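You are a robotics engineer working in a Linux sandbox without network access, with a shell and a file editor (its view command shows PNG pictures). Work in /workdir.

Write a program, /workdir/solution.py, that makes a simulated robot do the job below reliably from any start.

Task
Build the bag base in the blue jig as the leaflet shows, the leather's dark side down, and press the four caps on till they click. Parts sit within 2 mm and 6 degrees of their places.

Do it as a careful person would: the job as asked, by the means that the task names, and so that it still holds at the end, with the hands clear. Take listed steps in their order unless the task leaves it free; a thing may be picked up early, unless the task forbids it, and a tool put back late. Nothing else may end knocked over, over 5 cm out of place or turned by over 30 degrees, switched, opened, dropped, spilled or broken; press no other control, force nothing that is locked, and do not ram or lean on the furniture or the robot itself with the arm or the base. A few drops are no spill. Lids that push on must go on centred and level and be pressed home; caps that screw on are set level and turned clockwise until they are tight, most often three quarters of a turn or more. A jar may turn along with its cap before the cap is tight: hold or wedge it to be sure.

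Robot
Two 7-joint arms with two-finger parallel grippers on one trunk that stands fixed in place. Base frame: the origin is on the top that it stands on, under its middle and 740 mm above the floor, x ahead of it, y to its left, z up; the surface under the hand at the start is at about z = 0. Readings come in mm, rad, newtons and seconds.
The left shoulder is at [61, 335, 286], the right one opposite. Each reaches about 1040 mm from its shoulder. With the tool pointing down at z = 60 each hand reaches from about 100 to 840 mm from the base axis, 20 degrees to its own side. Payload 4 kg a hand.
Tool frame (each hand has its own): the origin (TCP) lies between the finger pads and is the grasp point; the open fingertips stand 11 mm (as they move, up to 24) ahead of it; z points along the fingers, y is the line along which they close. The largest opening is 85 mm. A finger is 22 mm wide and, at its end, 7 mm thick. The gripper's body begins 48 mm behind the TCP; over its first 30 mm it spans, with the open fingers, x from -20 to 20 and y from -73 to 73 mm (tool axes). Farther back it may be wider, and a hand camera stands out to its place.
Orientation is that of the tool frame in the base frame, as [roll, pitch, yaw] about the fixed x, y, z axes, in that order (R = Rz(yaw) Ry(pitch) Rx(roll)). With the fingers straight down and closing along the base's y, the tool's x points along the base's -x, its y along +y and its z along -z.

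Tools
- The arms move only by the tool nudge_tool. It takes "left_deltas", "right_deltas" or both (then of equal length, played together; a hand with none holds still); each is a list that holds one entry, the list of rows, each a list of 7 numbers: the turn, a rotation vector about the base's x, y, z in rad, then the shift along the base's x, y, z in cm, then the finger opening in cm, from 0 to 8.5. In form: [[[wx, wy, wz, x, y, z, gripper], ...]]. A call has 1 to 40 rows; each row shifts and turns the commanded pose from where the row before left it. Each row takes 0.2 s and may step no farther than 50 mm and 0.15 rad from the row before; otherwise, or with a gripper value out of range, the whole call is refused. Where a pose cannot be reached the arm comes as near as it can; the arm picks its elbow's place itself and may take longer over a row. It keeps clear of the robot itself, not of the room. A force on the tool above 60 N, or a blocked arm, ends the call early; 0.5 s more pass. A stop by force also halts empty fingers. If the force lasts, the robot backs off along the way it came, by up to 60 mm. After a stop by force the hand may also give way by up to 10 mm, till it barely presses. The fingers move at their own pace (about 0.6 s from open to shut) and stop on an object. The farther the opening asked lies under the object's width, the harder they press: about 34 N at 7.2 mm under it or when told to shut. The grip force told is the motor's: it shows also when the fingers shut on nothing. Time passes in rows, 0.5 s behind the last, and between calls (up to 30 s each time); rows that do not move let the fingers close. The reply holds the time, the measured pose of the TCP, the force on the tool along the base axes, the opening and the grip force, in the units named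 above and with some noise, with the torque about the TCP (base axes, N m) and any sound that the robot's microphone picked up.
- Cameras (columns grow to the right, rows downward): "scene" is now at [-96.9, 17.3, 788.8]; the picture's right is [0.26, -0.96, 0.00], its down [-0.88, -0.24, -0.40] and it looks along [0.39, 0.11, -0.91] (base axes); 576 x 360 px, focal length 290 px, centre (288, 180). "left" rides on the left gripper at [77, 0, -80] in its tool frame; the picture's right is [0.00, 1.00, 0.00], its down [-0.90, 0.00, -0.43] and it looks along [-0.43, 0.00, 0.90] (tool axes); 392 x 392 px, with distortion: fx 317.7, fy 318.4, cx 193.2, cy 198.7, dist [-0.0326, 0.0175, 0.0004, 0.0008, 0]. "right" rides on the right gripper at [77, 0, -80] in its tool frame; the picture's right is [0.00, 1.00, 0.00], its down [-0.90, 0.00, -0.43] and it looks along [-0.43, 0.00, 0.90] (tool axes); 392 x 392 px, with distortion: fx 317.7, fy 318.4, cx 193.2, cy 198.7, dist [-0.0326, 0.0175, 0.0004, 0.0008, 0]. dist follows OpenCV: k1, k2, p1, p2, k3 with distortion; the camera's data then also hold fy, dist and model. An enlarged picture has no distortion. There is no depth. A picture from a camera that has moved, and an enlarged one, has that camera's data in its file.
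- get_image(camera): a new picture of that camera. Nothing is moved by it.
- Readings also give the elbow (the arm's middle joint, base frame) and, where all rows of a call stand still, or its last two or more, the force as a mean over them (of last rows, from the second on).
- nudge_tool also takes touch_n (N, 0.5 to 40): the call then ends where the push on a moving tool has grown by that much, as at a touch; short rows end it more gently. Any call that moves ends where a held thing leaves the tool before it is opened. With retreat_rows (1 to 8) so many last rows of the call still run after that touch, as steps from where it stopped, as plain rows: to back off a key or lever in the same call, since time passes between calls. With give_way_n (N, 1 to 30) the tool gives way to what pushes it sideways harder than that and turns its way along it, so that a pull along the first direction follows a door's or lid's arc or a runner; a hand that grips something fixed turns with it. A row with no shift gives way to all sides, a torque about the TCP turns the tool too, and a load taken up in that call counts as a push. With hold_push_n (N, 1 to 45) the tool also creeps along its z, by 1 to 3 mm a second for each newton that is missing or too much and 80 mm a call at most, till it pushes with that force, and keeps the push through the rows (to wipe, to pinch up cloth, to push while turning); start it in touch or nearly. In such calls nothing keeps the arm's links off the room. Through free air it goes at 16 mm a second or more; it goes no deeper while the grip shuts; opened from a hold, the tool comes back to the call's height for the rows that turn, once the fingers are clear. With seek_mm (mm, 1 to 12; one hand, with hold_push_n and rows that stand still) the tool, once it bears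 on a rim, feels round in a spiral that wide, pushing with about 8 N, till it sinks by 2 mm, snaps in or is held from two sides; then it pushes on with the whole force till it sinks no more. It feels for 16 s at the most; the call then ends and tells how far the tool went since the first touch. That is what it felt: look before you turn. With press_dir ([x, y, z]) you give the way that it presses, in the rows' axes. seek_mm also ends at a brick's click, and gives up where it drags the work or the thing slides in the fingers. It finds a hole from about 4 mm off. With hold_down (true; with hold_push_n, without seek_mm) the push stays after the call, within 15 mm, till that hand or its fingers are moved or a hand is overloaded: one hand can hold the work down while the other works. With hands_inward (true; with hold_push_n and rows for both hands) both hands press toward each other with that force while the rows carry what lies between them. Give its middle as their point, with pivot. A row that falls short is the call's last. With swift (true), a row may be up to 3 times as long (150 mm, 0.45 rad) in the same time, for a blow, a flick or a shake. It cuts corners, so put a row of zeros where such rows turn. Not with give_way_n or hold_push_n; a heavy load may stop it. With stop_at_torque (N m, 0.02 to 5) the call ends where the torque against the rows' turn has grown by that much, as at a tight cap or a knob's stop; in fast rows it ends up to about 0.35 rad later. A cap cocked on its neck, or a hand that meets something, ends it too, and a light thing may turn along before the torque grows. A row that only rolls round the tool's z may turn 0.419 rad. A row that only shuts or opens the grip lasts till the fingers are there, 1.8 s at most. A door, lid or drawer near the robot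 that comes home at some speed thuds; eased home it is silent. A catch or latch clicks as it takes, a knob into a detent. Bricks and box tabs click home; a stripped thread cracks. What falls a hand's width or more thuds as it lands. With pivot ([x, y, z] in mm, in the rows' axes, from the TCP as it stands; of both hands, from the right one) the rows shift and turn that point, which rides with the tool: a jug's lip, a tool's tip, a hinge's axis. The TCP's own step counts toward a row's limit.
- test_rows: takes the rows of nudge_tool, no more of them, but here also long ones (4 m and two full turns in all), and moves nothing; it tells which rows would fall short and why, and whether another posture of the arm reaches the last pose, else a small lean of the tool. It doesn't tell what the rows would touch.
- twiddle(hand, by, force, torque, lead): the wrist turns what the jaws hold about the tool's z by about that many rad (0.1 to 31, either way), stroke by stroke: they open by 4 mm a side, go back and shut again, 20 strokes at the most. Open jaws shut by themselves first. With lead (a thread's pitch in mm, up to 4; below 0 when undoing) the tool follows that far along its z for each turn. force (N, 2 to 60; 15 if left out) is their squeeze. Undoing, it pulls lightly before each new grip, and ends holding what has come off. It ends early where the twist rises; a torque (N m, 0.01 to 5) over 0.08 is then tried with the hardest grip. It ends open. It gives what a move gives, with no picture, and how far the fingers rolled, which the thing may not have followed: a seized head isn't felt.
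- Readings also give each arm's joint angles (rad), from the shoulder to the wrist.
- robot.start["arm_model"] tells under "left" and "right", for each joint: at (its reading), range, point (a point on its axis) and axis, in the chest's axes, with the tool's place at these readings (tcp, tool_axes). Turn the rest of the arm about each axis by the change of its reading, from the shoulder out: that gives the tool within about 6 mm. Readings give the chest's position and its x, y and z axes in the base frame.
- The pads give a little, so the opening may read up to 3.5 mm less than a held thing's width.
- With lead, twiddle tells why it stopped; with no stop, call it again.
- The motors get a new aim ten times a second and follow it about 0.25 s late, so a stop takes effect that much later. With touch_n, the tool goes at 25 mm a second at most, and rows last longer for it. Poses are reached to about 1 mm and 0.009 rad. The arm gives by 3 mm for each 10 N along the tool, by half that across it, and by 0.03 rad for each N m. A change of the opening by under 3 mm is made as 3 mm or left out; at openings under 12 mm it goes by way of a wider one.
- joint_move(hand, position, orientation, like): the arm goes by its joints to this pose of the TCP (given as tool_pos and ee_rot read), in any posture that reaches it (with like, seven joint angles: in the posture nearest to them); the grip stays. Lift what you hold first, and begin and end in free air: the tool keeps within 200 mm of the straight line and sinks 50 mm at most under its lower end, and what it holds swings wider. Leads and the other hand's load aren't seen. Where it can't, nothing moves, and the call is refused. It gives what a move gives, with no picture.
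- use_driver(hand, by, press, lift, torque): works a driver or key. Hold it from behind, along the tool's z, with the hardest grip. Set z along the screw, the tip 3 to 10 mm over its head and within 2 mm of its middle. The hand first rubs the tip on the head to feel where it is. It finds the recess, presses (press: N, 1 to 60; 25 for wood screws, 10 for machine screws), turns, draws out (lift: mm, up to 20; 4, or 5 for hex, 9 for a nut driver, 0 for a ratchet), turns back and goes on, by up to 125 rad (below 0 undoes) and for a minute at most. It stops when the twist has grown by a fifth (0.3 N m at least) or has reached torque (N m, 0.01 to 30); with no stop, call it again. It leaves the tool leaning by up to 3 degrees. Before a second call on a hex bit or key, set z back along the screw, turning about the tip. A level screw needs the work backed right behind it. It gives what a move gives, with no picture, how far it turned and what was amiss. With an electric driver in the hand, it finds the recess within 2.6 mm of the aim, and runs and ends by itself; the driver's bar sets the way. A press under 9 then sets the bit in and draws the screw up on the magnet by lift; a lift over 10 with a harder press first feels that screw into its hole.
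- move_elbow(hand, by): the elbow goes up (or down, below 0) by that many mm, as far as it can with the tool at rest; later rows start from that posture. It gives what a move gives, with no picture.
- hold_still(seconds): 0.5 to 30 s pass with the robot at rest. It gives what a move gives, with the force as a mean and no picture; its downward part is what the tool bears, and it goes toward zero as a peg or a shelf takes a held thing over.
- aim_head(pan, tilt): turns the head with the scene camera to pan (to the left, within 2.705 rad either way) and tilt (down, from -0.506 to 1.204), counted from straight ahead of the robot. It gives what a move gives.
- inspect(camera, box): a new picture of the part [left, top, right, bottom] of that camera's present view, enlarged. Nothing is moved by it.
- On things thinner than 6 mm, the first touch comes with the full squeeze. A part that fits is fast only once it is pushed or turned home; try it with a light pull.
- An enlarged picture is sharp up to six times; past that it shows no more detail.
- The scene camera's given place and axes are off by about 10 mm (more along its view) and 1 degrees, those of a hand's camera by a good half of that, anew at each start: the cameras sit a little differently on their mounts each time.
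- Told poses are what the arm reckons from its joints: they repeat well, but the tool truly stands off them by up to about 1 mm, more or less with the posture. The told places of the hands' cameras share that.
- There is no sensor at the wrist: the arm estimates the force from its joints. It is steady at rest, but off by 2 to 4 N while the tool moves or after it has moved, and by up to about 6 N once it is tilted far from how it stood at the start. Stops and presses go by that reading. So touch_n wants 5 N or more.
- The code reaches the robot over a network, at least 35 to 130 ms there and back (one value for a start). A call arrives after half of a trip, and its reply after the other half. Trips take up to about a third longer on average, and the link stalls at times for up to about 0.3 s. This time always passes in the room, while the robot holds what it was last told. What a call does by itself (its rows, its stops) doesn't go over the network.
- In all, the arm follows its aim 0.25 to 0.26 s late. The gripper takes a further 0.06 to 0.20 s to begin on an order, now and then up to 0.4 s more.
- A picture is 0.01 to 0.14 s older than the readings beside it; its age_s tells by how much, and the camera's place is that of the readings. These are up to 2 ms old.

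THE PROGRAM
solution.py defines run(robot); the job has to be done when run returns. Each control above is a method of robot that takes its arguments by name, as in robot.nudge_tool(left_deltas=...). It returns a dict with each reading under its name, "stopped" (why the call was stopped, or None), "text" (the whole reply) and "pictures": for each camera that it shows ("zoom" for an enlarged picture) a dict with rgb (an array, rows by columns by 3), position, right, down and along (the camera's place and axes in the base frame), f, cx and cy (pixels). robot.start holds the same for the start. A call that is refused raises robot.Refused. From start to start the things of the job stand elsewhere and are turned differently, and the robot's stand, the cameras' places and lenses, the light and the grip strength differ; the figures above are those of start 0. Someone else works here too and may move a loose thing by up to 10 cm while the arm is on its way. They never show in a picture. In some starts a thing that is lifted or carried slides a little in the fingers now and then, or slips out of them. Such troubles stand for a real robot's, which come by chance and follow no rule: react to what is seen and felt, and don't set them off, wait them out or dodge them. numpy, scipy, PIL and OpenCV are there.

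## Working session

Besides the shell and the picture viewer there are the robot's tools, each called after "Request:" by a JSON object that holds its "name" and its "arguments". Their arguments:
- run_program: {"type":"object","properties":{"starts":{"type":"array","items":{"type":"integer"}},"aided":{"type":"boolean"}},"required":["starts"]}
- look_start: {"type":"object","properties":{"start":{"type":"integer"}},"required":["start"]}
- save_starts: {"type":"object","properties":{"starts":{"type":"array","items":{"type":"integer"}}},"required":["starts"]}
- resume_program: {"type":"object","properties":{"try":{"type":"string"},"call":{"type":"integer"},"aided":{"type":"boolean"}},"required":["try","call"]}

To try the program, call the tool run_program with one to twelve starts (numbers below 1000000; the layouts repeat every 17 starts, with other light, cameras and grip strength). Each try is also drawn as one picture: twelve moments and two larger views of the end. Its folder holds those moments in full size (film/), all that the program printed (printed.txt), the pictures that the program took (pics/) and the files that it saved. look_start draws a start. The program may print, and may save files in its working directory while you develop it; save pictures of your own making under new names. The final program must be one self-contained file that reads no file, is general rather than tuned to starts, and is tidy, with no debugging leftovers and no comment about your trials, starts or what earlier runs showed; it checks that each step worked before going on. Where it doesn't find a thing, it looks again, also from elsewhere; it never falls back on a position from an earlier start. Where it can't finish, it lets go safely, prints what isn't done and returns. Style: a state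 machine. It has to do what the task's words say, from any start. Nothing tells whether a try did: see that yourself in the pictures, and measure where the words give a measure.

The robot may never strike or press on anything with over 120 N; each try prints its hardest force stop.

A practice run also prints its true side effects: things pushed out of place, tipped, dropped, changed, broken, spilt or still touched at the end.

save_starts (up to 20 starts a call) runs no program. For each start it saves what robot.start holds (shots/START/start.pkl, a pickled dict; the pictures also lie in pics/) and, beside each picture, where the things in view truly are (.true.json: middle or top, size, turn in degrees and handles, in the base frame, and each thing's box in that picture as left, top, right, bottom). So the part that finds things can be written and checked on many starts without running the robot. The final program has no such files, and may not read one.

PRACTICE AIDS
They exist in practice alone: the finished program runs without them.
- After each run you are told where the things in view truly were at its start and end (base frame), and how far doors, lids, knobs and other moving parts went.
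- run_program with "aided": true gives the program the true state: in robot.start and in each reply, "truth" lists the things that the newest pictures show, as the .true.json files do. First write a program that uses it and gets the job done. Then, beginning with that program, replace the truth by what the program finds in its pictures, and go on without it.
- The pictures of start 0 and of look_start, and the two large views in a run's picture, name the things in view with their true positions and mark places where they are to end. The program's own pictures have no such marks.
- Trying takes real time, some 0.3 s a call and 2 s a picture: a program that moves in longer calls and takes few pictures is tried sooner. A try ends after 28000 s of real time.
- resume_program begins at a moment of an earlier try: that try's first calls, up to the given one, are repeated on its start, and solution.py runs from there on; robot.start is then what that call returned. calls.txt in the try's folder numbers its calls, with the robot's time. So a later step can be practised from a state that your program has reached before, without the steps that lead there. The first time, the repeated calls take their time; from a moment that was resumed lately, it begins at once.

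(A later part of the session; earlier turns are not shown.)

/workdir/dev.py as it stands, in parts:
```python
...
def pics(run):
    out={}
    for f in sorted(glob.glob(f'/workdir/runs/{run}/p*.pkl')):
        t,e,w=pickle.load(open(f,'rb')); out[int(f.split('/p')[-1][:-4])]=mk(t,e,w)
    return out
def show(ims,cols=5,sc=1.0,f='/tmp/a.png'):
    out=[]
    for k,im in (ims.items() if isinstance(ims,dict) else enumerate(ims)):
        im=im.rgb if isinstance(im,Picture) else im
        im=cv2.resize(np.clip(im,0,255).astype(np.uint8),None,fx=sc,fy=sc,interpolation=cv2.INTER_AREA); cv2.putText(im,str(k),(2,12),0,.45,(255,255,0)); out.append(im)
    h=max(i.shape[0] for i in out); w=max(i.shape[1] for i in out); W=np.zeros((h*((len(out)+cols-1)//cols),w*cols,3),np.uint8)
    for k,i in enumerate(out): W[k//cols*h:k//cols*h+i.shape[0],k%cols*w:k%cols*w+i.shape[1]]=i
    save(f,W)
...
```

```bash
cd /workdir && sed -n 431,840p src/40_build.py
```

```text
    def sweep(self):
        """Look over the table from nearer, with the hands' cameras."""
        views = []
        for y, x in product((400.0, 200.0, 0.0, -200.0, -400.0), (130.0, 340.0)):
            tile = np.array([x, y, 14.0])
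            ways = [(arm, arm.view(tile, yaw, 300.0)) for arm in self.arms for yaw in np.arange(4) * np.pi / 2]
            with suppress(Setback):
                view, = self.choose([(0.0, arm, [view]) for arm, view in ways if view[0] < 350])
                self.arm.gap = 85.0
                self.arm.travel(view)
                views.append((self.arm.look(), tile))
        if views:
            self.note_loose_parts(views, 135.0)
        return self.seek

    def inspect(self):
        """Look at the jig from close by and note what is properly in it, and what strays on it."""
        arm = self.arm
        view, = self.choose([(cost + 3 * abs(turn), arm, [arm.view(self.jig.p + 15 * heading(yaw), yaw + turn, 200.0)])
                             for cost, yaw in self.jig_yaws(True) for turn in (0.0, 0.4, -0.4)])
        arm.gap = 85.0
        arm.travel(view)
        picture = arm.look(self.jig.outer(PATTERN * [1.8, 4, 1]))
        jig = find_slab([picture], "jig", at_height(self.jig.p, 24.0), 150.0)
        seen = [kind for kind in list(PANELS)[:self.layers + 1]
                if share(picture, kind, self.over_jig(36.0), PANEL_SIZE / 2) > 0.08]
        if jig and level_distance(jig.p, self.jig.p) < 20:
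            self.take_jig(jig)
        elif jig or not seen:  # a panel that lies amiss may hide its rim
            raise Setback("the jig is not where it was seen")
        self.sighted = False
        if not any(self.caps):
            self.layers = list(PANELS).index(seen[-1]) + 1 if seen else 0
            if seen and not self.seated(picture):
                self.layers -= 1
                kind = seen[-1]
                self.sightings[kind].append(find_slab([picture], kind, self.jig.p, 200.0) or self.jig)
                return partial(self.seek_panel, kind)
        if self.layers == 0:
            heads = map(Frame.level, self.places(HEAD_TOP))
            self.feet = [filled and share(picture, "foot", head, 5) > 0.4 and locate(picture, head, HEAD, 5)[1] > 0.5
                         for filled, head in zip(self.feet, heads)]
        if self.wanted == "cap":
            for k, crown in enumerate(self.places(CAP_HOME)):
                if share(picture, "lining", Frame.level(crown), 4) > 0.3:
                    self.caps[k] = False
                elif not self.caps[k] and self.stuck % 3 != 2:
                    return partial(self.press, k)
            if all(self.caps):
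                return self.finish
        if self.wanted not in PANELS:
            self.note_strays(picture)
        return self.seek if self.sightings[self.wanted] and self.stuck % 4 != 3 else self.sweep

    def seated(self, picture):
        """Whether the uppermost panel lies flat over the four pins, and hides what is beneath it."""
        flat, (beneath, kind) = self.over_jig(STACK_TOPS[self.layers]), ["jig", *PANELS][self.layers - 1:][:2]
        ends = [flat.moved([x, 0, 0, 0, 0, 0]) for x in (90.0, -90.0)]
        bared = any(share(picture, beneath, end, (5, 14)) > share(picture, kind, end, (5, 14)) for end in ends)
        panel, _ = locate(picture, flat, PANEL, 7, "xyw")
        panel, support = fit([picture], panel, PANEL, "xyzvw")
        off = np.any(np.abs(panel.outer(PATTERN) - flat.outer(PATTERN)) > (5, 5, 3))
        if bared or off or support < 0.5 or not all(self.feet):
            return False
        self.take_jig(panel)
        return True

    def note_strays(self, picture):
        """Add the wanted feet or caps that lie loose on the jig to the sightings."""
        kind, z = self.wanted, STACK_TOPS[self.layers] + 3
        fitted = [place for place, filled in zip(self.places(z), self.feet) if filled]
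        spots = [(score, point) for score, point in find_small(picture, kind, at_height(self.jig.p, z), 130.0)
                 if np.all(np.abs(self.jig.inner(point)[:2]) < JIG_SIZE / 2 - (3, 10))
                 and all(level_distance(point, place) > 11 for place in fitted)]
        strays = self.ranked(kind, [spot for spot in spots if spot[0] > 0.6])
        for stray in strays[::-1]:
            doubtful = kind == "cap" and self.tried(kind, stray.p) > 2
            self.sightings[kind].insert(len(self.sightings[kind]) * doubtful, stray)

    # -- states: fetching

    def seek(self):
        """Go for the next part."""
        kind = self.wanted
        if not self.sightings[kind]:
            raise Setback(f"no {kind} is in sight")
        return partial(self.sight_pins if kind in PANELS else self.seek_small, kind)

    def seek_small(self, kind):
        """Measure a foot or a cap from two places above it."""
        rough, options = self.sightings[kind].pop(0), []
        self.in_vain.append((kind, rough.p))
        for arm in self.arms:
            arm.gap = 40.0
            for cost, grasp in self.small_grasps(arm, kind, rough):
                steps = ((0.0, 60 * min(1 + grasp[4], 1) * heading(grasp[3])),
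                         *((0.5, 55 * heading(grasp[3] + side)) for side in (1.5, -1.5)))
                options += [(cost + more, arm, [pose(rough.p + UP * 80 + step, *grasp[3:]),
                                                pose(rough.p + UP * 48, *grasp[3:]), grasp]) for more, step in steps]
        first, second, _ = self.choose(options)
        arm = self.arm
        arm.travel(first)
        pictures = [self.look_past_feet(rough.p, 32)]
        spots = find_small(pictures[0], kind, rough.p, 60.0)
        if not spots:
            raise Setback(f"the {kind} is not where it was seen")
        near = max(spots, key=lambda spot: spot[0] - level_distance(spot[1], rough.p) / 30)[1]
        arm.travel(pose(near + UP * 48, *second[3:]))
        pictures.append(self.look_past_feet(near, 24))
        part = measure_foot(pictures, near) if kind == "foot" else measure_cap(pictures, near)
        if part is None:
            raise Setback(f"the {kind} could not be measured")
        if kind == "cap" and np.linalg.norm((self.places(CAP_HOME) - part.p) / (3, 3, 2), axis=1).min() < 1:
            raise Setback("that cap is on its pin already")
        self.in_vain.pop()
        if self.tried(kind, part.p) % 3 == 2 and all(level_distance(part.p, place) > 6 for place in self.places(0.0)):
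            return partial(self.shove, kind, part)
        fitting = self.fit_foot if kind == "foot" else self.fit_cap
        return partial(self.grasp, kind, part, self.small_grasps, fitting if part.tilt < UPRIGHT else self.set_down)

    def panel_view(self, kind, rough):
        """A pose to look at this panel from, for an arm that can also take it."""
        options = []
        for arm in self.arms:
            arm.gap = 85.0
            for (cost, grasp), shift in product(self.panel_grasps(arm, kind, rough), (0.0, 35.0)):
                options.append((cost + shift / 100, arm, [arm.view(rough.p + [shift, 0, 0], grasp[3], 215.0), grasp]))
        return self.choose(options)[0]

    def sight_pins(self, kind):
        """Measure where the pins stand, with the arm that is to bring the next panel."""
        self.panel_view(kind, self.sightings[kind][0])
        arm, top = self.arm, STACK_TOPS[self.layers]
        ends = self.places(top).reshape(2, 2, 3).mean(axis=1)
        views = self.choose([(cost, arm, [pose(end + UP * 70, yaw) for end in ends])
                             for cost, yaw in self.jig_yaws(False)])
        pictures = []
        for end, view in zip(ends, views):
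            arm.travel(view)
            pictures.append(arm.look(around(end, 36)))
        if self.layers == 0:
            found = [locate(pictures[k // 2], Frame.level(place), HEAD, 7) for k, place in enumerate(self.places(top))]
            heads = np.array([head.p for head, _ in found])
            stack = pattern_frame(heads)
            support = min(support for _, support in found) * (np.abs(stack.outer(PATTERN) - heads).max() < 1.5)
        else:
            stack, _ = match(pictures[0], self.over_jig(top), PANEL, 7)
            stack, support = fit(pictures, stack, PANEL, "xyw", widths=(2.5, 1.2, 0.6))
        if support < 0.5:
            raise Setback("the pins are not where they were seen")
        self.take_jig(stack)
        self.sighted = True
        return partial(self.seek_panel, kind)

    def seek_panel(self, kind):
        """Measure a panel, and see whether it can be taken as it lies."""
        rough = self.sightings[kind].pop(0)
        view = self.panel_view(kind, rough)
        self.arm.travel(view)
        picture = self.arm.look()
        slab = find_slab([picture], kind, rough.p, 150.0)
        part = slab and measure_panel(picture, kind, slab)
        if part is None:
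            raise Setback(f"the {kind} is not where it was seen")
        if part.tilt < 0.04:
            part = Frame.level(part.p, part.yaw)
        hemmed_in = min(cost for cost, _ in self.panel_grasps(self.arm, kind, part)) > BLOCKED
        if hemmed_in or abs(part.R[2, 1]) > 0.2 or (self.tried(kind, part.p) % 2 and not on_rack(part)):
            return partial(self.shove, kind, part)
        if not (self.sighted and on_rack(part)):
            return partial(self.grasp, kind, part, self.panel_grasps, self.set_down)
        dark, light = (share(picture, side, part, PANEL_SIZE / 3) for side in ("dark side", "light side"))
        if kind == "leather" and dark > light:
            return partial(self.grasp, kind, part, self.passing_grasps, self.turn_over)
        return partial(self.grasp, kind, part, self.panel_grasps, self.fit_panel)

    def shove(self, kind, part):
        """With the edge of the closed fingertips, push a part clear of what hems it in."""
        self.in_vain.append((kind, part.p))
        strokes = self.panel_strokes(part) if kind in PANELS else self.small_strokes(part)
        points, boxes = hand_points(0.0), self.boxes()
        options = []
        for (cost, (start, end)), arm, turn in product(strokes, self.arms, (0.0, np.pi)):
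            yaw = arm.wound(start, np.arctan2(end[1] - start[1], end[0] - start[0]) + turn)
            path = [pose(start, yaw), pose(end, yaw)]
            cramped = sum(max(0.0, 6 - clearance(hand_frame(raised(hand, 6)).outer(points), boxes)) for hand in path)
            options.append((cost + cramped, arm, [raised(path[0], 35), *path]))
        above, start, end = self.choose(options)
        arm = self.arm
        arm.gap = 0.0
        arm.travel(above)
        if arm.lower(start[2], step=1.5):
            arm.move(raised(arm.aim, 0.8))
        arm.feel(pose(at_height(end, arm.aim[2]), end[3]), 7.0, 1.5)
        arm.move(arm.aim - 5 * unit(end - start), step=5.0)
        arm.rise(TRAVEL_HEIGHT + 10)
        self.stuck += 1
        return self.survey

    def grasp(self, kind, part, ways, then):
        """Take the measured part in one of these ways, and lift it."""
        self.in_vain.append((kind, part.p))
        shape = shape_of(kind)
        height = max(17.0 if kind == "foot" else 12.0, JIG_TOP - part.p[2] + 12)
        self.arm.gap = OPENINGS[shape]
        above, grasp = self.choose([(cost + 4 * (arm is not self.arm), arm, [raised(grasp, height), grasp])
                                    for arm in self.arms for cost, grasp in ways(arm, kind, part)])
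        arm = self.arm
        arm.gap = OPENINGS[shape]
        arm.travel(above)
        arm.settle(above, 0.5)
        if arm.lower(arm.aim[2] - height):
            if arm.pose[2] > grasp[2] + (9.0 if kind in PANELS else 2.5):
                raise Setback(f"the fingers met something beside the {kind}")
            arm.move(raised(arm.aim, 0.8))
        arm.grip(SQUEEZES[shape])
        if not self.grips(kind):
            raise Setback(f"the fingers missed the {kind}")
        self.in_vain.pop()
        self.held = Held(kind, arm.frame.inverse().times(part))
        self.held.centre()
        arm.move(raised(arm.aim, 12.0), step=6.0)
        return then

    def turn_over(self):
        """Hold the panel on end and pass it to the other hand, which takes it from its other face."""
        giver, given = self.arm, self.held
        taker, = (arm for arm in self.arms if arm is not giver)
        taken = Held(given.kind, given.frame.moved([PASSING_OFFSET, 0, 0, 0, 0, 0]))
        ways = {arm: [held.carried_to(MEETING + [0, arm.side * away, 0], arm.wound(MEETING, -arm.side * np.pi / 2), pitch)
                      for away, pitch in ((130.0, -PASSING_LEAN), (50.0, -np.pi / 2), (PANELS[held.kind] / 2, -np.pi / 2))]
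                for arm, held in ((giver, given), (taker, taken))}
        giver.rise(MEETING[2] - 50)
        giver.travel(*ways[giver])
        try:
            taker.gap = 76.0
            taker.travel(*ways[taker][:2])
            taker.settle(ways[taker][1], 0.5)
            taker.move(ways[taker][2], step=8.0)
            taker.grip(SQUEEZES["panel"])
            if abs(taker.opening - WIDTHS["panel"]) < 2.5:
                self.arm, self.held = taker, taken
        finally:
            empty = giver if self.held is taken else taker
            empty.grip(76.0)
            for arm in (empty, self.arm):
                arm.move(*ways[arm][1::-1])
        return self.set_down

    def set_down(self):
        """Put the held part down, to be taken anew."""
        arm, kind = self.arm, self.held.kind
        ways = self.rack_landings() if kind in PANELS else self.board_landings()
        *path, down = self.choose([(cost, arm, path) for cost, path in ways])
        arm.travel(*path)
        arm.move(raised(down, 16))
        if not arm.lower(down[2] - 14, step=1.5):
            raise Setback(f"nothing was felt under the {kind}")
        self.sightings[kind].insert(0, Frame.level(at_height(self.part.p, 24.0 if kind in PANELS else 14.0), down[3]))
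        hindered = self.held.setbacks > 0
        self.let_go(max(OPENINGS[shape_of(kind)], 28.0))
        if kind not in PANELS:
            arm.travel(path[0])
        return self.inspect if kind in PANELS or hindered else self.seek

    # -- states: fitting

    def fit_foot(self):
        """Stand the held foot in the next empty pocket."""
        arm, k = self.arm, self.feet.index(False)
        place = self.places(JIG_TOP)[k]
        picture, yaw = self.look_from_above(place, 20)
        pocket, support = locate_circle(picture, place, POCKET, 10)
        if support < 0.6:
            raise Setback("the pocket is not where it was seen")
        if share(picture, "foot", Frame.level(at_height(place, HEAD_TOP), self.jig.yaw), 17) > 0.03:
            raise Setback("a loose foot lies by the pocket")
        arm.travel(self.hover(pocket.p, yaw, 9))
        short = JIG_TOP - POCKET_FLOOR - self.insert(pocket.p, yaw, 6, JIG_TOP - POCKET_FLOOR)
        if short > 1.5 and not arm.feel_way_in():
            return self.missed()
        self.let_go(OPENINGS["foot"])
        self.feet[k], self.stuck = True, 0
        return self.inspect

    def fit_panel(self):
        """Lay the held panel over the four pins."""
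        arm, held, top = self.arm, self.held, STACK_TOPS[self.layers]
        mouth, height = at_height(self.jig.p, PIN_TOP), PIN_TOP + (70.0 if held.misses % 2 else 20.0)
        if held.misses:
            yaw = arm.aim[3] + wrap(self.jig.yaw - arm.aim[3], np.pi)
            arm.travel(held.carried_to(at_height(mouth, height), yaw))
        else:
            path = self.choose([
                (cost + more, arm, path) for cost, yaw in self.jig_yaws(False)
                for more, path in self.in_line(at_height(self.part.p, height), at_height(mouth, height), yaw)])
            arm.travel(*path)
            yaw = path[-1][3] + wrap(self.jig.yaw - path[-1][3], np.pi)
        picture, grip = arm.look(), held.frame.inverse().p[0]
        slid = [self.part.moved([0, 0, slide + pitch * grip, 0, pitch, 0])
                for slide, pitch in product((0, -3), (0, 0.06, -0.06, 0.14, -0.14))]
        panel, support = best_supported(fit([picture], guess, PANEL, "xyzvw") for guess in slid)
        if support < 0.55:
            raise Setback("the panel is not in the hand as it was taken")
        held.frame = arm.frame.inverse().times(panel)
        if self.insert(mouth, yaw, 3, PIN_TOP - top) < 3.5:
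            return self.missed()
        self.let_go(OPENINGS["panel"])
        self.stuck = 0
        return self.inspect

    def fit_cap(self):
        """Set the held cap on the next bare pin and press it."""
        arm, k = self.arm, self.caps.index(False)
        place = self.places(PIN_TOP)[k]
        picture, yaw = self.look_from_above(place, 10)
        tip, support = locate(picture, Frame.level(place), PIN_TIP, 6)
        if support < 0.6:
            raise Setback("the pin is not where it was seen")
        arm.travel(self.hover(tip.p, yaw, 10))
        picture = arm.look(around(self.part.p, 14))
        slid = [self.part.moved([0, 0, slide, 0, 0, 0]) for slide in (0, -2, -4)]
        cap, support = best_supported(fit([picture], guess, CROWN, "z") for guess in slid)
        if support < 0.45:
            raise Setback("the cap is not in the hand as it was taken")
        self.held.frame = arm.frame.inverse().times(cap)
        if self.insert(tip.p, yaw, 3, PIN_TOP - STACK_TOPS[-1]) < 1.8:
            return self.missed()
        arm.clicked = False
        arm.push(25.0)
        self.let_go(OPENINGS["cap"])
        self.caps[k], self.stuck = arm.clicked, 0
        return self.inspect

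    def press(self, k):
        """Press the cap that sits on this pin home with the closed fingertips."""
        arm, place = self.arm, self.places(CAP_HOME)[k]
        picture, yaw = self.look_from_above(place, 16)
        crown, support = locate_circle(picture, place, CROWN, 8)
        if support > 0.5 and level_distance(crown.p, place) < 4:
            arm.gap, arm.clicked = 0.0, False
            arm.travel(pose(crown.p + UP * 12, yaw))
            if arm.lower(CAP_HOME - 3, step=1.5) and arm.pose[2] < CAP_HOME + CAP_DOME + 3.5:
                arm.push(32.0)
            home = abs(arm.pose[2] - CAP_HOME - CAP_DOME) < 1
            arm.rise(TRAVEL_HEIGHT)
            self.caps[k] = home or arm.clicked
        if self.caps[k]:
            return self.inspect
        self.sightings["cap"].insert(0, Frame.level(at_height(crown.p, PIN_TOP)))
        return self.seek

    # -- states: after a setback, and the end

    def recover(self):
        """Get clear, and choose how to go on."""
        arm = self.arm
        arm.rest()
        if self.held and not self.grips(self.held.kind):
            self.held = None
        if not arm.parked:
            if not self.held and arm.gap < arm.opening + 2:
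                arm.grip(min(arm.opening + 10, 85.0))
            with suppress(Setback):
                arm.rise(TRAVEL_HEIGHT, step=8.0)
        if not self.held:
            return self.survey
        self.held.setbacks += 1
        troubled = self.held.setbacks > 2 or self.held.misses >= len(AIM_SHIFTS) or abs(self.held.lean) > 0.6
        return self.set_down if troubled or self.held.kind in PANELS else self.find_jig

    def find_jig(self):
        """With a part in the hand, look for the jig again from higher up."""
        arm, pictures = self.arm, []
        for x in (WORK_MIDDLE[0] + 40, WORK_MIDDLE[0] - 80):
            arm.travel(arm.view(np.array([x, self.jig.p[1], JIG_TOP]), arm.side * np.pi / 2, 300.0))
            pictures.append(arm.look())
        jig = find_slab(pictures, "jig", at_height(self.jig.p, 24.0), 250.0)
        if jig is None:
            raise Setback("the jig is not in sight")
        self.take_jig(jig)
        return self.fitting

    def finish(self):
        for arm in self.arms:
            arm.park()
        print("The bag base is built, and its four caps are pressed home.")

    def give_up(self):
        """Put down what is held, get clear, and tell what is not done."""
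        for step in (self.set_down, partial(self.arm.lower, -5.0), partial(self.let_go, 85.0)):
            if self.held:
                with suppress(*self.troubles):
                    step()
        for arm in self.arms:
            with suppress(*self.troubles):
                arm.park()
        print(f"Not done: {4 - sum(self.feet)} feet, {len(PANELS) - self.layers} panels "
              f"and {4 - sum(self.caps)} caps are still to be fitted.")


def run(robot):
    Builder(robot).run()
```

```bash
cd /workdir && for r in 045_start80 045_start77 045_start71 045_start75; do echo == $r; grep -n '!!' runs/$r/log.txt | cut -c1-150; done; cat ctx.sh lv.sh; cat dbg.py | head -120
```

```text
== 045_start80
200:[268] !! Setback forced drop
269:[352] !! Setback forced drop
290:[381] !! Setback the leather is not where it was seen
310:[409] !! Setback the leather is not where it was seen
330:[437] !! Setback the leather is not where it was seen
350:[465] !! Setback the leather is not where it was seen
370:[493] !! Setback the leather is not where it was seen
390:[521] !! Setback the leather is not where it was seen
410:[549] !! Setback the leather is not where it was seen
496:[719] !! Setback forced drop
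549:[797] !! Setback forced drop
577:[847] !! Setback the fingers missed the stiffener
605:[897] !! Setback the fingers missed the stiffener
646:[1022] !! Setback the fingers missed the stiffener
729:[1179] !! Setback forced drop
781:[1258] !! Setback forced drop
== 045_start77
141:[195] !! Setback the left arm fell short
146:[205] !! Setback the left arm fell short
200:[290] !! Setback the left arm fell short
264:[376] !! Setback forced drop
303:[426] !! Setback forced drop
391:[556] !! Setback forced drop
447:[642] !! Setback forced drop
528:[759] !! Setback forced drop
580:[834] !! Setback forced drop
== 045_start71
115:[149] !! Setback the fingers missed the foot
243:[328] !! Setback forced drop
312:[414] !! Setback forced drop
348:[463] !! Setback the fingers missed the leather
460:[664] !! Setback forced drop
513:[753] !! Setback forced drop
593:[876] !! Setback forced drop
645:[954] !! Setback forced drop
664:[985] !! Setback the lining is not where it was seen
== 045_start75
88:[106] !! Setback the foot could not be measured
200:[284] !! Setback the fingers missed the foot
226:[328] !! Setback the fingers met something beside the foot
343:[554] !! Setback forced drop
413:[640] !! Setback forced drop
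509:[774] !! Setback forced drop
562:[864] !! Setback forced drop
731:[1228] !! Setback forced drop
762:[1285] !! Setback forced drop
#!/bin/bash
# ctx.sh run pattern before [after] [nth]
n=$(grep '!!' runs/$1/log.txt | grep "$2" | sed -n "${5:-1}p" | sed 's/\[\([0-9]*\)\].*/\1/'); W=${W:-170} ./lv.sh $1 $((n-$3)) $((n+${4:-0}))
#!/bin/bash
# lv.sh run from_call to_call
awk -v a=$2 -v b=${3:-99999} '{n=substr($1,2)+0} n>=a&&n<=b' runs/$1/log.txt | grep -v "choose\|fit_brass\|match_in\|pattern_frame\|find_slab" | sed 's/np\.//g;s/False_\?/F/g;s/True_\?/T/g;s/  */ /g;s/ yaw 0.00 tilt 0.0//;s/\[[TF], [TF], [TF], [TF]\]//g' | cut -c1-${W:-150}


# ---- debugging
import time as _time, traceback as _tb
np.set_printoptions(precision=2,suppress=True,linewidth=220)
_log=open('log.txt','w'); _N=[0,None]
def _P(*a): print(f'[{_N[0]}]',*a,file=_log,flush=True)
def _s(x):
    if isinstance(x,Frame): return f'F({x.p} yaw {np.degrees(x.yaw):.2f} tilt {np.degrees(x.tilt):.1f})'
    if isinstance(x,float): return f'{x:.2f}'
    if isinstance(x,(tuple,list)): return '('+', '.join(_s(v) for v in x[:6])+')'
    if isinstance(x,(Picture,Outline,Arm,Builder)): return ''
    return str(x)
_depth=[0]
def _wrapf(name):
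    f=globals()[name]
    def g(*a,**k):
        _depth[0]+=1
        try: r=f(*a,**k)
        finally: _depth[0]-=1
        if _depth[0]==0 or name in('fit_colour','fit_brass','match_in_space'): _P('   ',name,*[v for v in a if isinstance(v,str)],'->',_s(r))
        return r
    globals()[name]=g
for _n in ('fit','locate','locate_circle','find_slab','fit_brass','match_in_space','measure_foot','measure_cap','measure_panel','best_supported','fit_colour','pattern_frame','calibrate_camera'): _wrapf(_n)
def _wrapm(cls,name,after):
    f=getattr(cls,name)
    def g(self,*a,**k):
        n=_N[0]; r=f(self,*a,**k); _P('  ',name,*after(self,a,r,_N[0]-n)); return r
    g.__name__=name; setattr(cls,name,g)
_wrapm(Arm,'settle',lambda s,a,r,n:(n,a[0],(s.pose-a[0])*[1,1,1,1000,1000,1000]))
_wrapm(Arm,'feel',lambda s,a,r,n:(a[0][:3],r,s.pose,s.reading('wrist_force'),s.opening))
_wrapm(Arm,'grip',lambda s,a,r,n:(a,s.opening,s.reading('gripper_force')))
_wrapm(Builder,'insert',lambda s,a,r,n:(a[0],_s(r),s.held.frame.p,'part',s.part.p))
_wrapm(Builder,'choose',lambda s,a,r,n:(n,s.arm.name,r[-1]))
import pickle as _pk
_move=Arm.move
def _mv(self,*path,**k):
    try: return _move(self,*path,**k)
    except Setback as e:
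        if 'short' in str(e): _P('   SHORT',path[-1],self.pose-path[-1],[l for l in self.reply['text'].split('\n') if 'short' in l or 'reach' in l])
        raise
Arm.move=_mv
_fw=Arm.feel_way_in
def _f(self):
    r=_fw(self); _P('   feel',r,self.pose,[l[:300] for l in self.reply['text'].split('\n') if 'seek' in l or 'felt' in l or 'sank' in l]); return r
Arm.feel_way_in=_f
def _enc(x,seen):
    if hasattr(x,'__func__'): return ('@method',x.__name__)
    if isinstance(x,(Frame,Arm,Camera,Held,Builder)):
        if id(x) in seen: return ('@ref',id(x))
        seen.add(id(x)); return ('@'+type(x).__name__,id(x),{k:_enc(v,seen) for k,v in x.__dict__.items() if k not in('robot','reply','troubles')})
    if isinstance(x,dict): return {k:_enc(v,seen) for k,v in x.items() if k!='rgb'} | ({'rgb':np.zeros(np.shape(x['rgb']),np.uint8)} if 'rgb' in x else {})
    if isinstance(x,(list,tuple)): return type(x)(_enc(v,seen) for v in x)
    return x
def _dec(x,robot,seen):
    if isinstance(x,tuple) and x and isinstance(x[0],str) and x[0].startswith('@'):
        if x[0]=='@method': return getattr([o for o in seen.values() if isinstance(o,Builder)][0],x[1])
        if x[0]=='@ref': return seen[x[1]]
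        o=seen[x[1]]=object.__new__(globals()[x[0][1:]]); o.__dict__.update({k:_dec(v,robot,seen) for k,v in x[2].items()})
        if x[0] in('@Arm','@Camera','@Builder'): o.robot=robot
        if x[0]=='@Builder' and 'rack' not in o.__dict__: o.rack=[Frame.level((x,o.jig.p[1]+270,24),np.pi/2) for x in (348,172,260)]; o.sighted=False
        if x[0]=='@Builder': o.__dict__.setdefault('balked',None); o.troubles=(Setback, robot.Refused, ValueError, cv2.error)
        if x[0]=='@Arm': o.reply=robot.start
        return o
    if isinstance(x,dict): return {k:_dec(v,robot,seen) for k,v in x.items()}
    if isinstance(x,(list,tuple)): return type(x)(_dec(v,robot,seen) for v in x)
    return x
import zlib as _z, base64 as _b
_RESUME=None; _CALLS=[0]; _LIMIT=1800
_pic=Camera.picture
def _picture(self,told,points=None):
    p=_pic(self,told,points); reply=_N[1]
    _pk.dump(((p.rgb.astype(np.uint8),told.p,told.R,p.focal,p.middle),self.error,self.wood),open(f'p{_N[0]:04d}.pkl','wb'))
    if self.name!='scene' and _N[0]<0:
        t=told_camera(reply['pictures']['zoom']); _P('      told-hand',t.p-told.p,1000*Rotation.from_matrix(t.R@told.R.T).as_rotvec())
    return p
Camera.picture=_picture
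def _state(name):
    f=getattr(Builder,name)
    def g(self,*a):
        _P('==',name,self.arm.name,self.arm.reply['t'],sum(self.feet),self.layers,sum(self.caps),_s(self.held.frame) if self.held else '')
        if _N[0]>60: open(f's{_N[0]:04d}.txt','w').write(_b.b64encode(_z.compress(_pk.dumps((_N[0],name,_enc((self,a),set()))))).decode())
        try: r=f(self,*a)
        except Exception as e:
            _P('!!',type(e).__name__,e)
            if not isinstance(e,Setback): _P(_tb.format_exc())
            raise
        if name=='survey': _P({k:[f.p[:2].round().tolist() for f in v[:6]] for k,v in self.sightings.items()},len(self.bare))
        return r
    g.__name__=name; setattr(Builder,name,g)
for _n in [n for n in 'find_jig survey calibrate inspect seek grasp fit_foot fit_panel fit_cap press set_down recover finish sweep give_up drag shove turn_over seek_small seek_panel sight_pins'.split() if hasattr(Builder,n)]: _state(_n)
class _Robot:
    def __init__(s,r): s._r=r; s.start=r.start; s.Refused=r.Refused; s.truth={}
    def __getattr__(s,n):
        def g(**k):
            _CALLS[0]+=1
            if _CALLS[0]>_LIMIT: raise SystemError('call limit')
            _N[0]+=1; r=_N[1]=getattr(s._r,n)(**k)
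            if r.get('stopped') and 'as much as was asked' not in r['stopped']: _P('   STOP',r['stopped'])
            if 'left_elbow' in r:
                with open('elbow.txt','a') as f: print(_N[0],*r['left_elbow'],*r['right_elbow'],*r['left_tool_pos'],*r['right_tool_pos'],*r['left_joint angles'],*r['right_joint angles'],file=f)
            for l in r['text'].split('\n'):
                if any(w in l.lower() for w in('sound','click','thud','heard')): _P('   HEARD',l[:200], [x for x in r if x not in s.start])
            T=[(t['name'].split()[-1] if 'panel' not in t['name'] else t['name'].split()[1],*t['centre'],t['yaw'],t['tilt']) for t in r.get('truth',[]) if any(w in t['name'] for w in('foot','cap','panel','jig'))]
            new=[t for t in T if t not in s.truth]
            if new and r.get('pictures'): _P('      truth',' '.join('%s(%g,%g,%g y%g t%g)'%t for t in new)); s.truth.update({t:1 for t in new})
            return r
        return g
_run=run
MOST_SETBACKS_A_PART=8
def _go(b,state):
    b.survey,keep=(lambda: (b.__dict__.pop('survey'),state())[1]),None
    b.run()
def _first(b,state): return state
def run(robot):
    robot=_Robot(robot)
    if not _RESUME: return _run(robot)
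    _N[0],name,x=_pk.loads(_z.decompress(_b.b64decode(_RESUME)))
    b,a=_dec(x,robot,{})
    for arm in b.arms: arm.rest()
```

```bash
cd /workdir && awk 'length>120{print FILENAME": "FNR": "length}' src/*.py; cat h_panel.py; cat h_drop.py
```

```text
src/24_fit.py: 238: 122
src/40_build.py: 139: 123
src/40_build.py: 398: 121
src/40_build.py: 660: 122
src/40_build.py: 661: 123


MOST_SETBACKS_A_PART=10; _LIMIT=2000
_tr=Arm.travel; _H={'rng':None,'armed':False,'left':{}}
def _travel(self,target,*beyond,step=30.0):
    if _H['armed']:
        _H['armed']=False; r=_H['rng']
        poses=self.steps([*self.route(target),*beyond],8.0)
        k=int(len(poses)*r.uniform(0.05,1.0)); _P('DROP',k,len(poses),poses[k])
        try: self.move(*[q for q in self.steps([*self.route(target),*beyond],step)[1:int(k*8/step)]],poses[k],step=step+1,slack=20.0)
        except Setback: pass
        self.grip(min(self.opening+8,85)); _H['b'].stuck=0
        raise Setback('forced drop')
    return _tr(self,target,*beyond,step=step)
Arm.travel=_travel
def _arm(name):
    f=getattr(Builder,name)
    def g(self):
        if _H['rng'] is None:
            _H['rng']=np.random.default_rng(int(abs(self.jig.p[0]*1000))); _H['b']=self; _H['left']=dict(_DROPS)
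        kind=self.held.kind; n=_H['left'].get(kind,0)
        todo={'foot':4-sum(self.feet),'cap':4-sum(self.caps)}.get(kind,1)
        _H['armed']=n>0 and not self.held.misses and _H['rng'].uniform()<n/todo
        if _H['armed']: _H['left'][kind]-=1
        return f(self)
    g.__name__=name; setattr(Builder,name,g)
for _n in('fit_foot','fit_panel','fit_cap'): _arm(_n)
_DROPS=dict(leather=2,stiffener=2,lining=2)

_seek=Builder.seek
def _s2(self):
    if self.wanted=='cap': print('PANELS DONE'); return None
    return _seek(self)
_s2.__name__='seek'; Builder.seek=_s2


MOST_SETBACKS_A_PART=10; _LIMIT=2000
_tr=Arm.travel; _H={'rng':None,'armed':False,'left':{}}
def _travel(self,target,*beyond,step=30.0):
    if _H['armed']:
        _H['armed']=False; r=_H['rng']
        poses=self.steps([*self.route(target),*beyond],8.0)
        k=int(len(poses)*r.uniform(0.05,1.0)); _P('DROP',k,len(poses),poses[k])
        try: self.move(*[q for q in self.steps([*self.route(target),*beyond],step)[1:int(k*8/step)]],poses[k],step=step+1,slack=20.0)
        except Setback: pass
        self.grip(min(self.opening+8,85)); _H['b'].stuck=0
        raise Setback('forced drop')
    return _tr(self,target,*beyond,step=step)
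Arm.travel=_travel
def _arm(name):
    f=getattr(Builder,name)
    def g(self):
        if _H['rng'] is None:
            _H['rng']=np.random.default_rng(int(abs(self.jig.p[0]*1000))); _H['b']=self; _H['left']=dict(_DROPS)
        kind=self.held.kind; n=_H['left'].get(kind,0)
        todo={'foot':4-sum(self.feet),'cap':4-sum(self.caps)}.get(kind,1)
        _H['armed']=n>0 and not self.held.misses and _H['rng'].uniform()<n/todo
        if _H['armed']: _H['left'][kind]-=1
        return f(self)
    g.__name__=name; setattr(Builder,name,g)
for _n in('fit_foot','fit_panel','fit_cap'): _arm(_n)
_DROPS=dict(foot=2,leather=1,stiffener=1,lining=1,cap=2)
```

```bash
cd /workdir && W=200 ./lv.sh 045_start80 352 412 | head -50; echo; W=200 ./lv.sh 045_start80 797 900 | head -70
```

```text
[352] grip (64.1,) 64.8 0.0
[352] !! Setback forced drop
[352] == recover left 409.3 4 0 0 F([ -0.53 -0. -11.06] yaw 180.00 tilt 180.0)
[354] grip (74.8,) 74.7 0.1
[355] == survey left 412.8 4 0 0 
[363] truth leather(219,11,49 y-90 t0)
[371] {'leather': [[232.0, 8.0]], 'stiffener': [[174.0, 270.0]], 'lining': [[260.0, 268.0]], 'foot': [], 'cap': [[290.0, -241.0], [290.0, -190.0], [289.0, -292.0], [292.0, -344.0], [381.0, -314.0], [2
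[371] == inspect left 423.9 4 0 0 
[376] locate xyw -> (F([229.42 2.62 36. ] yaw 89.71 tilt 0.0), 0.44)
[376] fit xyzvw -> (F([227.4 5.57 39.15] yaw 88.15 tilt 2.4), 0.49)
[376] == seek_panel left 438.8 4 0 0 
[381] fit_colour leather -> (None, 0.00)
[381] measure_panel leather -> None
[381] !! Setback the leather is not where it was seen
[381] == recover left 446.0 4 0 0 
[383] grip (85.0,) 84.9 0.2
[383] == survey left 449.2 4 0 0 
[399] {'leather': [[232.0, 8.0]], 'stiffener': [[174.0, 270.0]], 'lining': [[260.0, 268.0]], 'foot': [], 'cap': [[289.0, -292.0], [290.0, -241.0], [290.0, -190.0], [292.0, -344.0], [381.0, -314.0], [2
[399] == inspect left 458.8 4 0 0 
[404] locate xyw -> (F([229.55 3.06 36. ] yaw 89.78 tilt 0.0), 0.45)
[404] fit xyzvw -> (F([228.54 2.37 37.59] yaw 89.57 tilt 0.3), 0.52)
[404] == seek_panel left 472.7 4 0 0 
[409] fit_colour leather -> (None, 0.00)
[409] measure_panel leather -> None
[409] !! Setback the leather is not where it was seen
[409] == recover left 480.4 4 0 0 
[411] grip (85.0,) 84.9 0.0
[411] == survey left 482.9 4 0 0 

[797] grip (64.1,) 64.8 0.1
[797] !! Setback forced drop
[797] == recover right 959.6 4 1 0 F([ -0.28 0. -10.69] yaw 180.00 tilt 179.9)
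[799] grip (74.8,) 74.7 0.1
[800] == survey right 963.1 4 1 0 
[810] truth stiffener(328,258,23 y-91 t0)
[818] {'leather': [[234.0, 28.0]], 'stiffener': [[328.0, 252.0]], 'lining': [[260.0, 268.0]], 'foot': [], 'cap': [[289.0, -292.0], [290.0, -241.0], [290.0, -190.0], [292.0, -344.0], [381.0, -314.0], [
[818] == inspect right 975.1 4 1 0 
[825] locate xyw -> (F([219.17 1.93 36. ] yaw 90.11 tilt 0.0), 0.85)
[825] fit xyzvw -> (F([218.95 2.1 36.45] yaw 89.97 tilt 0.3), 0.85)
[825] == seek right 991.9 4 1 0 
[825] == sight_pins right 991.9 4 1 0 
[835] fit xyw -> (F([219.25 1.96 36. ] yaw 89.78 tilt 0.0), 0.85)
[835] == seek_panel right 1002.0 4 1 0 
[841] measure_panel stiffener -> F([327.52 255.95 23.77] yaw 89.42 tilt 0.3)
[841] == grasp right 1007.8 4 1 0 
[845] settle 2 [327.52 255.95 33.06 -1.58 0. 0. ] [ 0.02 -0.32 0.14 1.33 1. 1.59]
[846] feel [327.5 254.94 18.48] F [327.64 255.1 16.6 -1.58 0. 0. ] [0.1, -2.1, 0.0] 67.9
[847] grip (50.0,) 49.9 0.7
[847] !! Setback the fingers missed the stiffener
[847] == recover right 1015.0 4 1 0 
[849] grip (59.9,) 60.1 0.0
[850] == survey right 1019.4 4 1 0 
[860] truth stiffener(328,257,23 y-91 t0)
[868] {'leather': [[234.0, 28.0]], 'stiffener': [[328.0, 252.0]], 'lining': [[260.0, 268.0]], 'foot': [], 'cap': [[290.0, -241.0], [289.0, -292.0], [290.0, -190.0], [292.0, -344.0], [381.0, -313.0], [
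[868] == inspect right 1029.5 4 1 0 
[875] locate xyw -> (F([219.35 2.06 36. ] yaw 90.17 tilt 0.0), 0.85)
[875] fit xyzvw -> (F([219.1 2.18 36.51] yaw 90.05 tilt 0.2), 0.86)
[875] == seek right 1046.3 4 1 0 
[875] == sight_pins right 1046.3 4 1 0 
[884] fit xyw -> (F([219.22 2.16 36. ] yaw 89.93 tilt 0.0), 0.80)
[884] == seek_panel right 1055.4 4 1 0 
[890] measure_panel stiffener -> F([327.45 255.84 23.83] yaw 89.32 tilt 0.1)
[890] == grasp right 1061.3 4 1 0 
[895] settle 3 [327.45 255.84 32.99 -1.58 0. 0. ] [-0.22 -0.26 0.21 1.05 -5. 1.59]
[896] feel [328.35 255.67 18.36] F [328.14 255.48 16.5 -1.58 -0. 0. ] [0.7, -1.5, -0.7] 67.9
[897] grip (50.0,) 50.5 0.4
[897] !! Setback the fingers missed the stiffener
[897] == recover right 1070.0 4 1 0 
[899] grip (60.5,) 60.5 0.0
[900] == survey right 1074.5 4 1 0 
```

```bash
cd /workdir && W=200 ./ctx.sh 045_start71 "missed the foot" 25 2; echo; W=200 ./ctx.sh 045_start75 "missed the foot" 25 46; cat dev.py
```

```text
[124] settle 2 [204.9 128.31 46.4 0. 0. 0. ] [-0.1 -0.09 0.1 0.39 0. -7.59]
[125] feel [204.41 128.43 29.09] T [204.6 128.52 35.4 0. 0. -0.01] [0.1, -0.6, -0.4] 4.0
[125] insert [205.03 128.31 28. ] 5.00 [-0.12 -0. 3.4 ] part [204.72 128.49 32. ]
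[127] grip (14.0,) 14.1 0.0
[128] == inspect left 141.0 1 0 0 
[133] truth foot(205,128,35 y-169 t0)
[133] locate -> (F([204.95 128.27 32. ]), 0.90)
[133] == seek left 146.1 1 0 0 
[133] == seek_small left 146.1 1 0 0 
[142] measure_foot -> F([ 408.49 -147.48 6.17] yaw -7.48 tilt 47.8)
[142] == grasp left 155.4 1 0 0 
[147] settle 3 [ 415.87 -148.45 44. 3.01 0. 0. ] [-0.45 -0.22 0.61 1.56 0. -5.59]
[148] feel [ 415.87 -147.75 10.81] F [ 415.72 -147.87 10.8 3.01 0. -0.01] [-0.5, -0.6, 0.1] 14.3
[149] grip (0.0,) 0.0 32.3
[149] !! Setback the fingers missed the foot
[149] == recover left 170.5 1 0 0 
[151] grip (10.0,) 9.9 0.0

[260] settle 1 [204.94 -22.03 46.7 0. -0.01 0. ] [ 0.11 -0.21 0.3 1.39 7. -1.59]
[261] feel [204.94 -22.03 29.7 ] T [205.55 -22.64 35.4 0. -0. -0. ] [0.2, 1.0, 2.7] 4.0
[261] insert [205.13 -22.03 28. ] 5.30 [-0.17 -0. 3.7 ] part [205.72 -22.64 31.7 ]
[263] grip (14.0,) 13.9 0.1
[264] == inspect left 318.6 3 0 0 
[268] truth foot(206,-23,35 y-32 t0)
[268] locate -> (F([205.08 128.19 32. ]), 0.90)
[268] locate -> (F([235.84 128.63 32. ]), 0.88)
[268] locate -> (F([206.01 -22.62 32. ]), 0.90)
[268] == seek left 321.8 3 0 0 
[268] == seek_small left 321.8 3 0 0 
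[275] measure_foot -> F([115.05 -44.72 6.35] yaw 0.84 tilt 94.2)
[275] == grasp left 328.5 3 0 0 
[282] settle 5 [102.61 -44.9 36.92 0.01 0.4 0. ] [ 0.49 0.3 -0.04 0.99 -2. 1.59]
[283] feel [103.03 -44.37 2.69] F [103. -44.71 4.58 0.02 0.4 0. ] [-1.3, 2.8, 6.8] 14.3
[284] grip (0.0,) 14.3 20.7
[284] !! Setback the fingers missed the foot
[284] == recover left 341.3 3 0 0 
[286] grip (24.3,) 24.5 0.0
[287] == survey left 346.7 3 0 0 
[297] truth foot(112,-45,7 y-85 t90)
[305] {'leather': [[354.0, 322.0]], 'stiffener': [[178.0, 324.0]], 'lining': [[266.0, 324.0]], 'foot': [[117.0, -43.0]], 'cap': [[288.0, -190.0], [286.0, -291.0], [288.0, -140.0], [287.0, -240.0], [50
[305] == inspect left 360.5 3 0 0 
[310] locate -> (F([204.9 127.98 32. ]), 0.90)
[310] locate -> (F([235.62 128.41 32. ]), 0.88)
[310] locate -> (F([205.97 -22.81 32. ]), 0.90)
[310] == seek left 375.2 3 0 0 
[310] == seek_small left 375.2 3 0 0 
[318] measure_foot -> F([115.98 -43.79 5.34] yaw 4.62 tilt 94.3)
[318] == grasp left 384.4 3 0 0 
[327] settle 7 [103.58 -44.8 36.89 0.08 0.4 0. ] [-0.48 0.37 0.2 -4.12 -1. 3.59]
[328] feel [104.24 -44.12 2.24] T [104. -45.23 4.79 0.08 0.4 0. ] [0.3, 1.1, 2.4] 14.3
[328] !! Setback the fingers met something beside the foot
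[328] == recover left 398.2 3 0 0 
[330] grip (24.3,) 24.5 0.1
import glob, json, pickle, numpy as np, cv2
from PIL import Image
np.set_printoptions(precision=2,suppress=True,linewidth=200)
exec(''.join(open(f).read() for f in sorted(glob.glob('/workdir/src/[0-3]*.py'))))
def mk(t,error=np.zeros(6),wood=np.ones(3)):
    rgb,p,R,f,m=t
    return Picture(dict(rgb=rgb,f=f[0],fy=f[1],cx=m[0]+.5,cy=m[1]+.5),Frame(p,R),error,wood)
def load(f,error=np.zeros(6),wood=np.ones(3)):
    d=json.load(open(f.replace('.png','.json'))); d['rgb']=np.array(Image.open(f).convert('RGB')); return Picture(d,told_camera(d),error,wood)
def save(f,im): Image.fromarray(np.clip(im,0,255).astype(np.uint8)).save(f)

def pics(run):
    out={}
    for f in sorted(glob.glob(f'/workdir/runs/{run}/p*.pkl')):
        t,e,w=pickle.load(open(f,'rb')); out[int(f.split('/p')[-1][:-4])]=mk(t,e,w)
    return out
def show(ims,cols=5,sc=1.0,f='/tmp/a.png'):
    out=[]
    for k,im in (ims.items() if isinstance(ims,dict) else enumerate(ims)):
        im=im.rgb if isinstance(im,Picture) else im
        im=cv2.resize(np.clip(im,0,255).astype(np.uint8),None,fx=sc,fy=sc,interpolation=cv2.INTER_AREA); cv2.putText(im,str(k),(2,12),0,.45,(255,255,0)); out.append(im)
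    h=max(i.shape[0] for i in out); w=max(i.shape[1] for i in out); W=np.zeros((h*((len(out)+cols-1)//cols),w*cols,3),np.uint8)
    for k,i in enumerate(out): W[k//cols*h:k//cols*h+i.shape[0],k%cols*w:k%cols*w+i.shape[1]]=i
    save(f,W)
def draw(pic,frame,outline,col=(255,0,0),im=None):
    im=np.ascontiguousarray(np.clip(pic.rgb,0,255).astype(np.uint8)) if im is None else im
    for x,y in pic.project(frame.outer(outline.points)): cv2.circle(im,(int(round(x)),int(round(y))),1,col,-1)
    return im
```

```bash
cd /workdir && W=200 ./lv.sh 045_start80 900 1110 | grep -v "locate\|fit xy" | head -70; python - <<'E'
from dev import *
p=pics('045_start80')
ks=[k for k in p if k in range(372,382) or k in range(836,842) or k in range(885,891)]
show({k:p[k] for k in ks},cols=4)
print(ks)
E
```

```text
[900] == survey right 1074.5 4 1 0 
[910] truth stiffener(329,257,23 y-91 t0)
[918] {'leather': [[234.0, 28.0]], 'stiffener': [[328.0, 252.0]], 'lining': [[260.0, 268.0]], 'foot': [], 'cap': [[290.0, -241.0], [290.0, -190.0], [289.0, -292.0], [292.0, -344.0], [381.0, -313.0], [
[918] == inspect right 1086.3 4 1 0 
[925] == sweep right 1103.4 4 1 0 
[997] == seek right 1193.0 4 1 0 
[997] == sight_pins right 1193.0 4 1 0 
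[1009] == seek_panel right 1207.4 4 1 0 
[1015] measure_panel stiffener -> F([328.46 255.95 23.83] yaw 89.35 tilt 0.0)
[1015] == grasp right 1214.0 4 1 0 
[1020] settle 3 [328.14 227.96 32.99 -1.58 0. 0. ] [-0.25 -0.4 0.31 -2.39 -2. -0.41]
[1021] feel [328.82 226.87 16.64] F [328.09 227.95 17. -1.58 -0. -0. ] [2.0, -1.1, -0.9] 68.5
[1022] grip (50.0,) 50.5 0.3
[1022] !! Setback the fingers missed the stiffener
[1022] == recover right 1222.7 4 1 0 
[1024] grip (60.5,) 60.5 0.0
[1025] == survey right 1227.3 4 1 0 
[1043] {'leather': [[234.0, 28.0]], 'stiffener': [[330.0, 252.0]], 'lining': [[260.0, 268.0]], 'foot': [], 'cap': [[289.0, -292.0], [290.0, -241.0], [290.0, -190.0], [291.0, -344.0], [381.0, -313.0], 
[1043] == inspect right 1237.6 4 1 0 
[1050] == seek right 1253.6 4 1 0 
[1050] == sight_pins right 1253.6 4 1 0 
[1060] == seek_panel right 1263.1 4 1 0 
[1066] measure_panel stiffener -> F([328.43 255.52 23.42] yaw 89.40 tilt 0.1)
[1066] == shove right 1269.0 4 1 0 
[1069] feel [280.58 176.02 17.42] F [278.9 176.14 14.1 -3.15 0. -0. ] [0.7, -2.0, 0.0] 0.0
[1070] feel [327.58 175.52 17.42] F [327.5 175.94 14.3 -3.15 0. -0. ] [0.6, -1.0, -0.2] 0.0
[1072] == survey right 1288.9 4 1 0 
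[1081] truth stiffener(346,262,23 y-74 t0) lining(248,266,23 y-78 t0)
[1089] {'leather': [[234.0, 28.0]], 'stiffener': [[346.0, 258.0]], 'lining': [[248.0, 262.0]], 'foot': [], 'cap': [[290.0, -241.0], [290.0, -190.0], [289.0, -292.0], [291.0, -344.0], [381.0, -312.0], 
[1089] == inspect right 1299.7 4 1 0 
[1096] == seek right 1316.3 4 1 0 
[1096] == sight_pins right 1316.3 4 1 0 
[376, 381, 841, 890]
```

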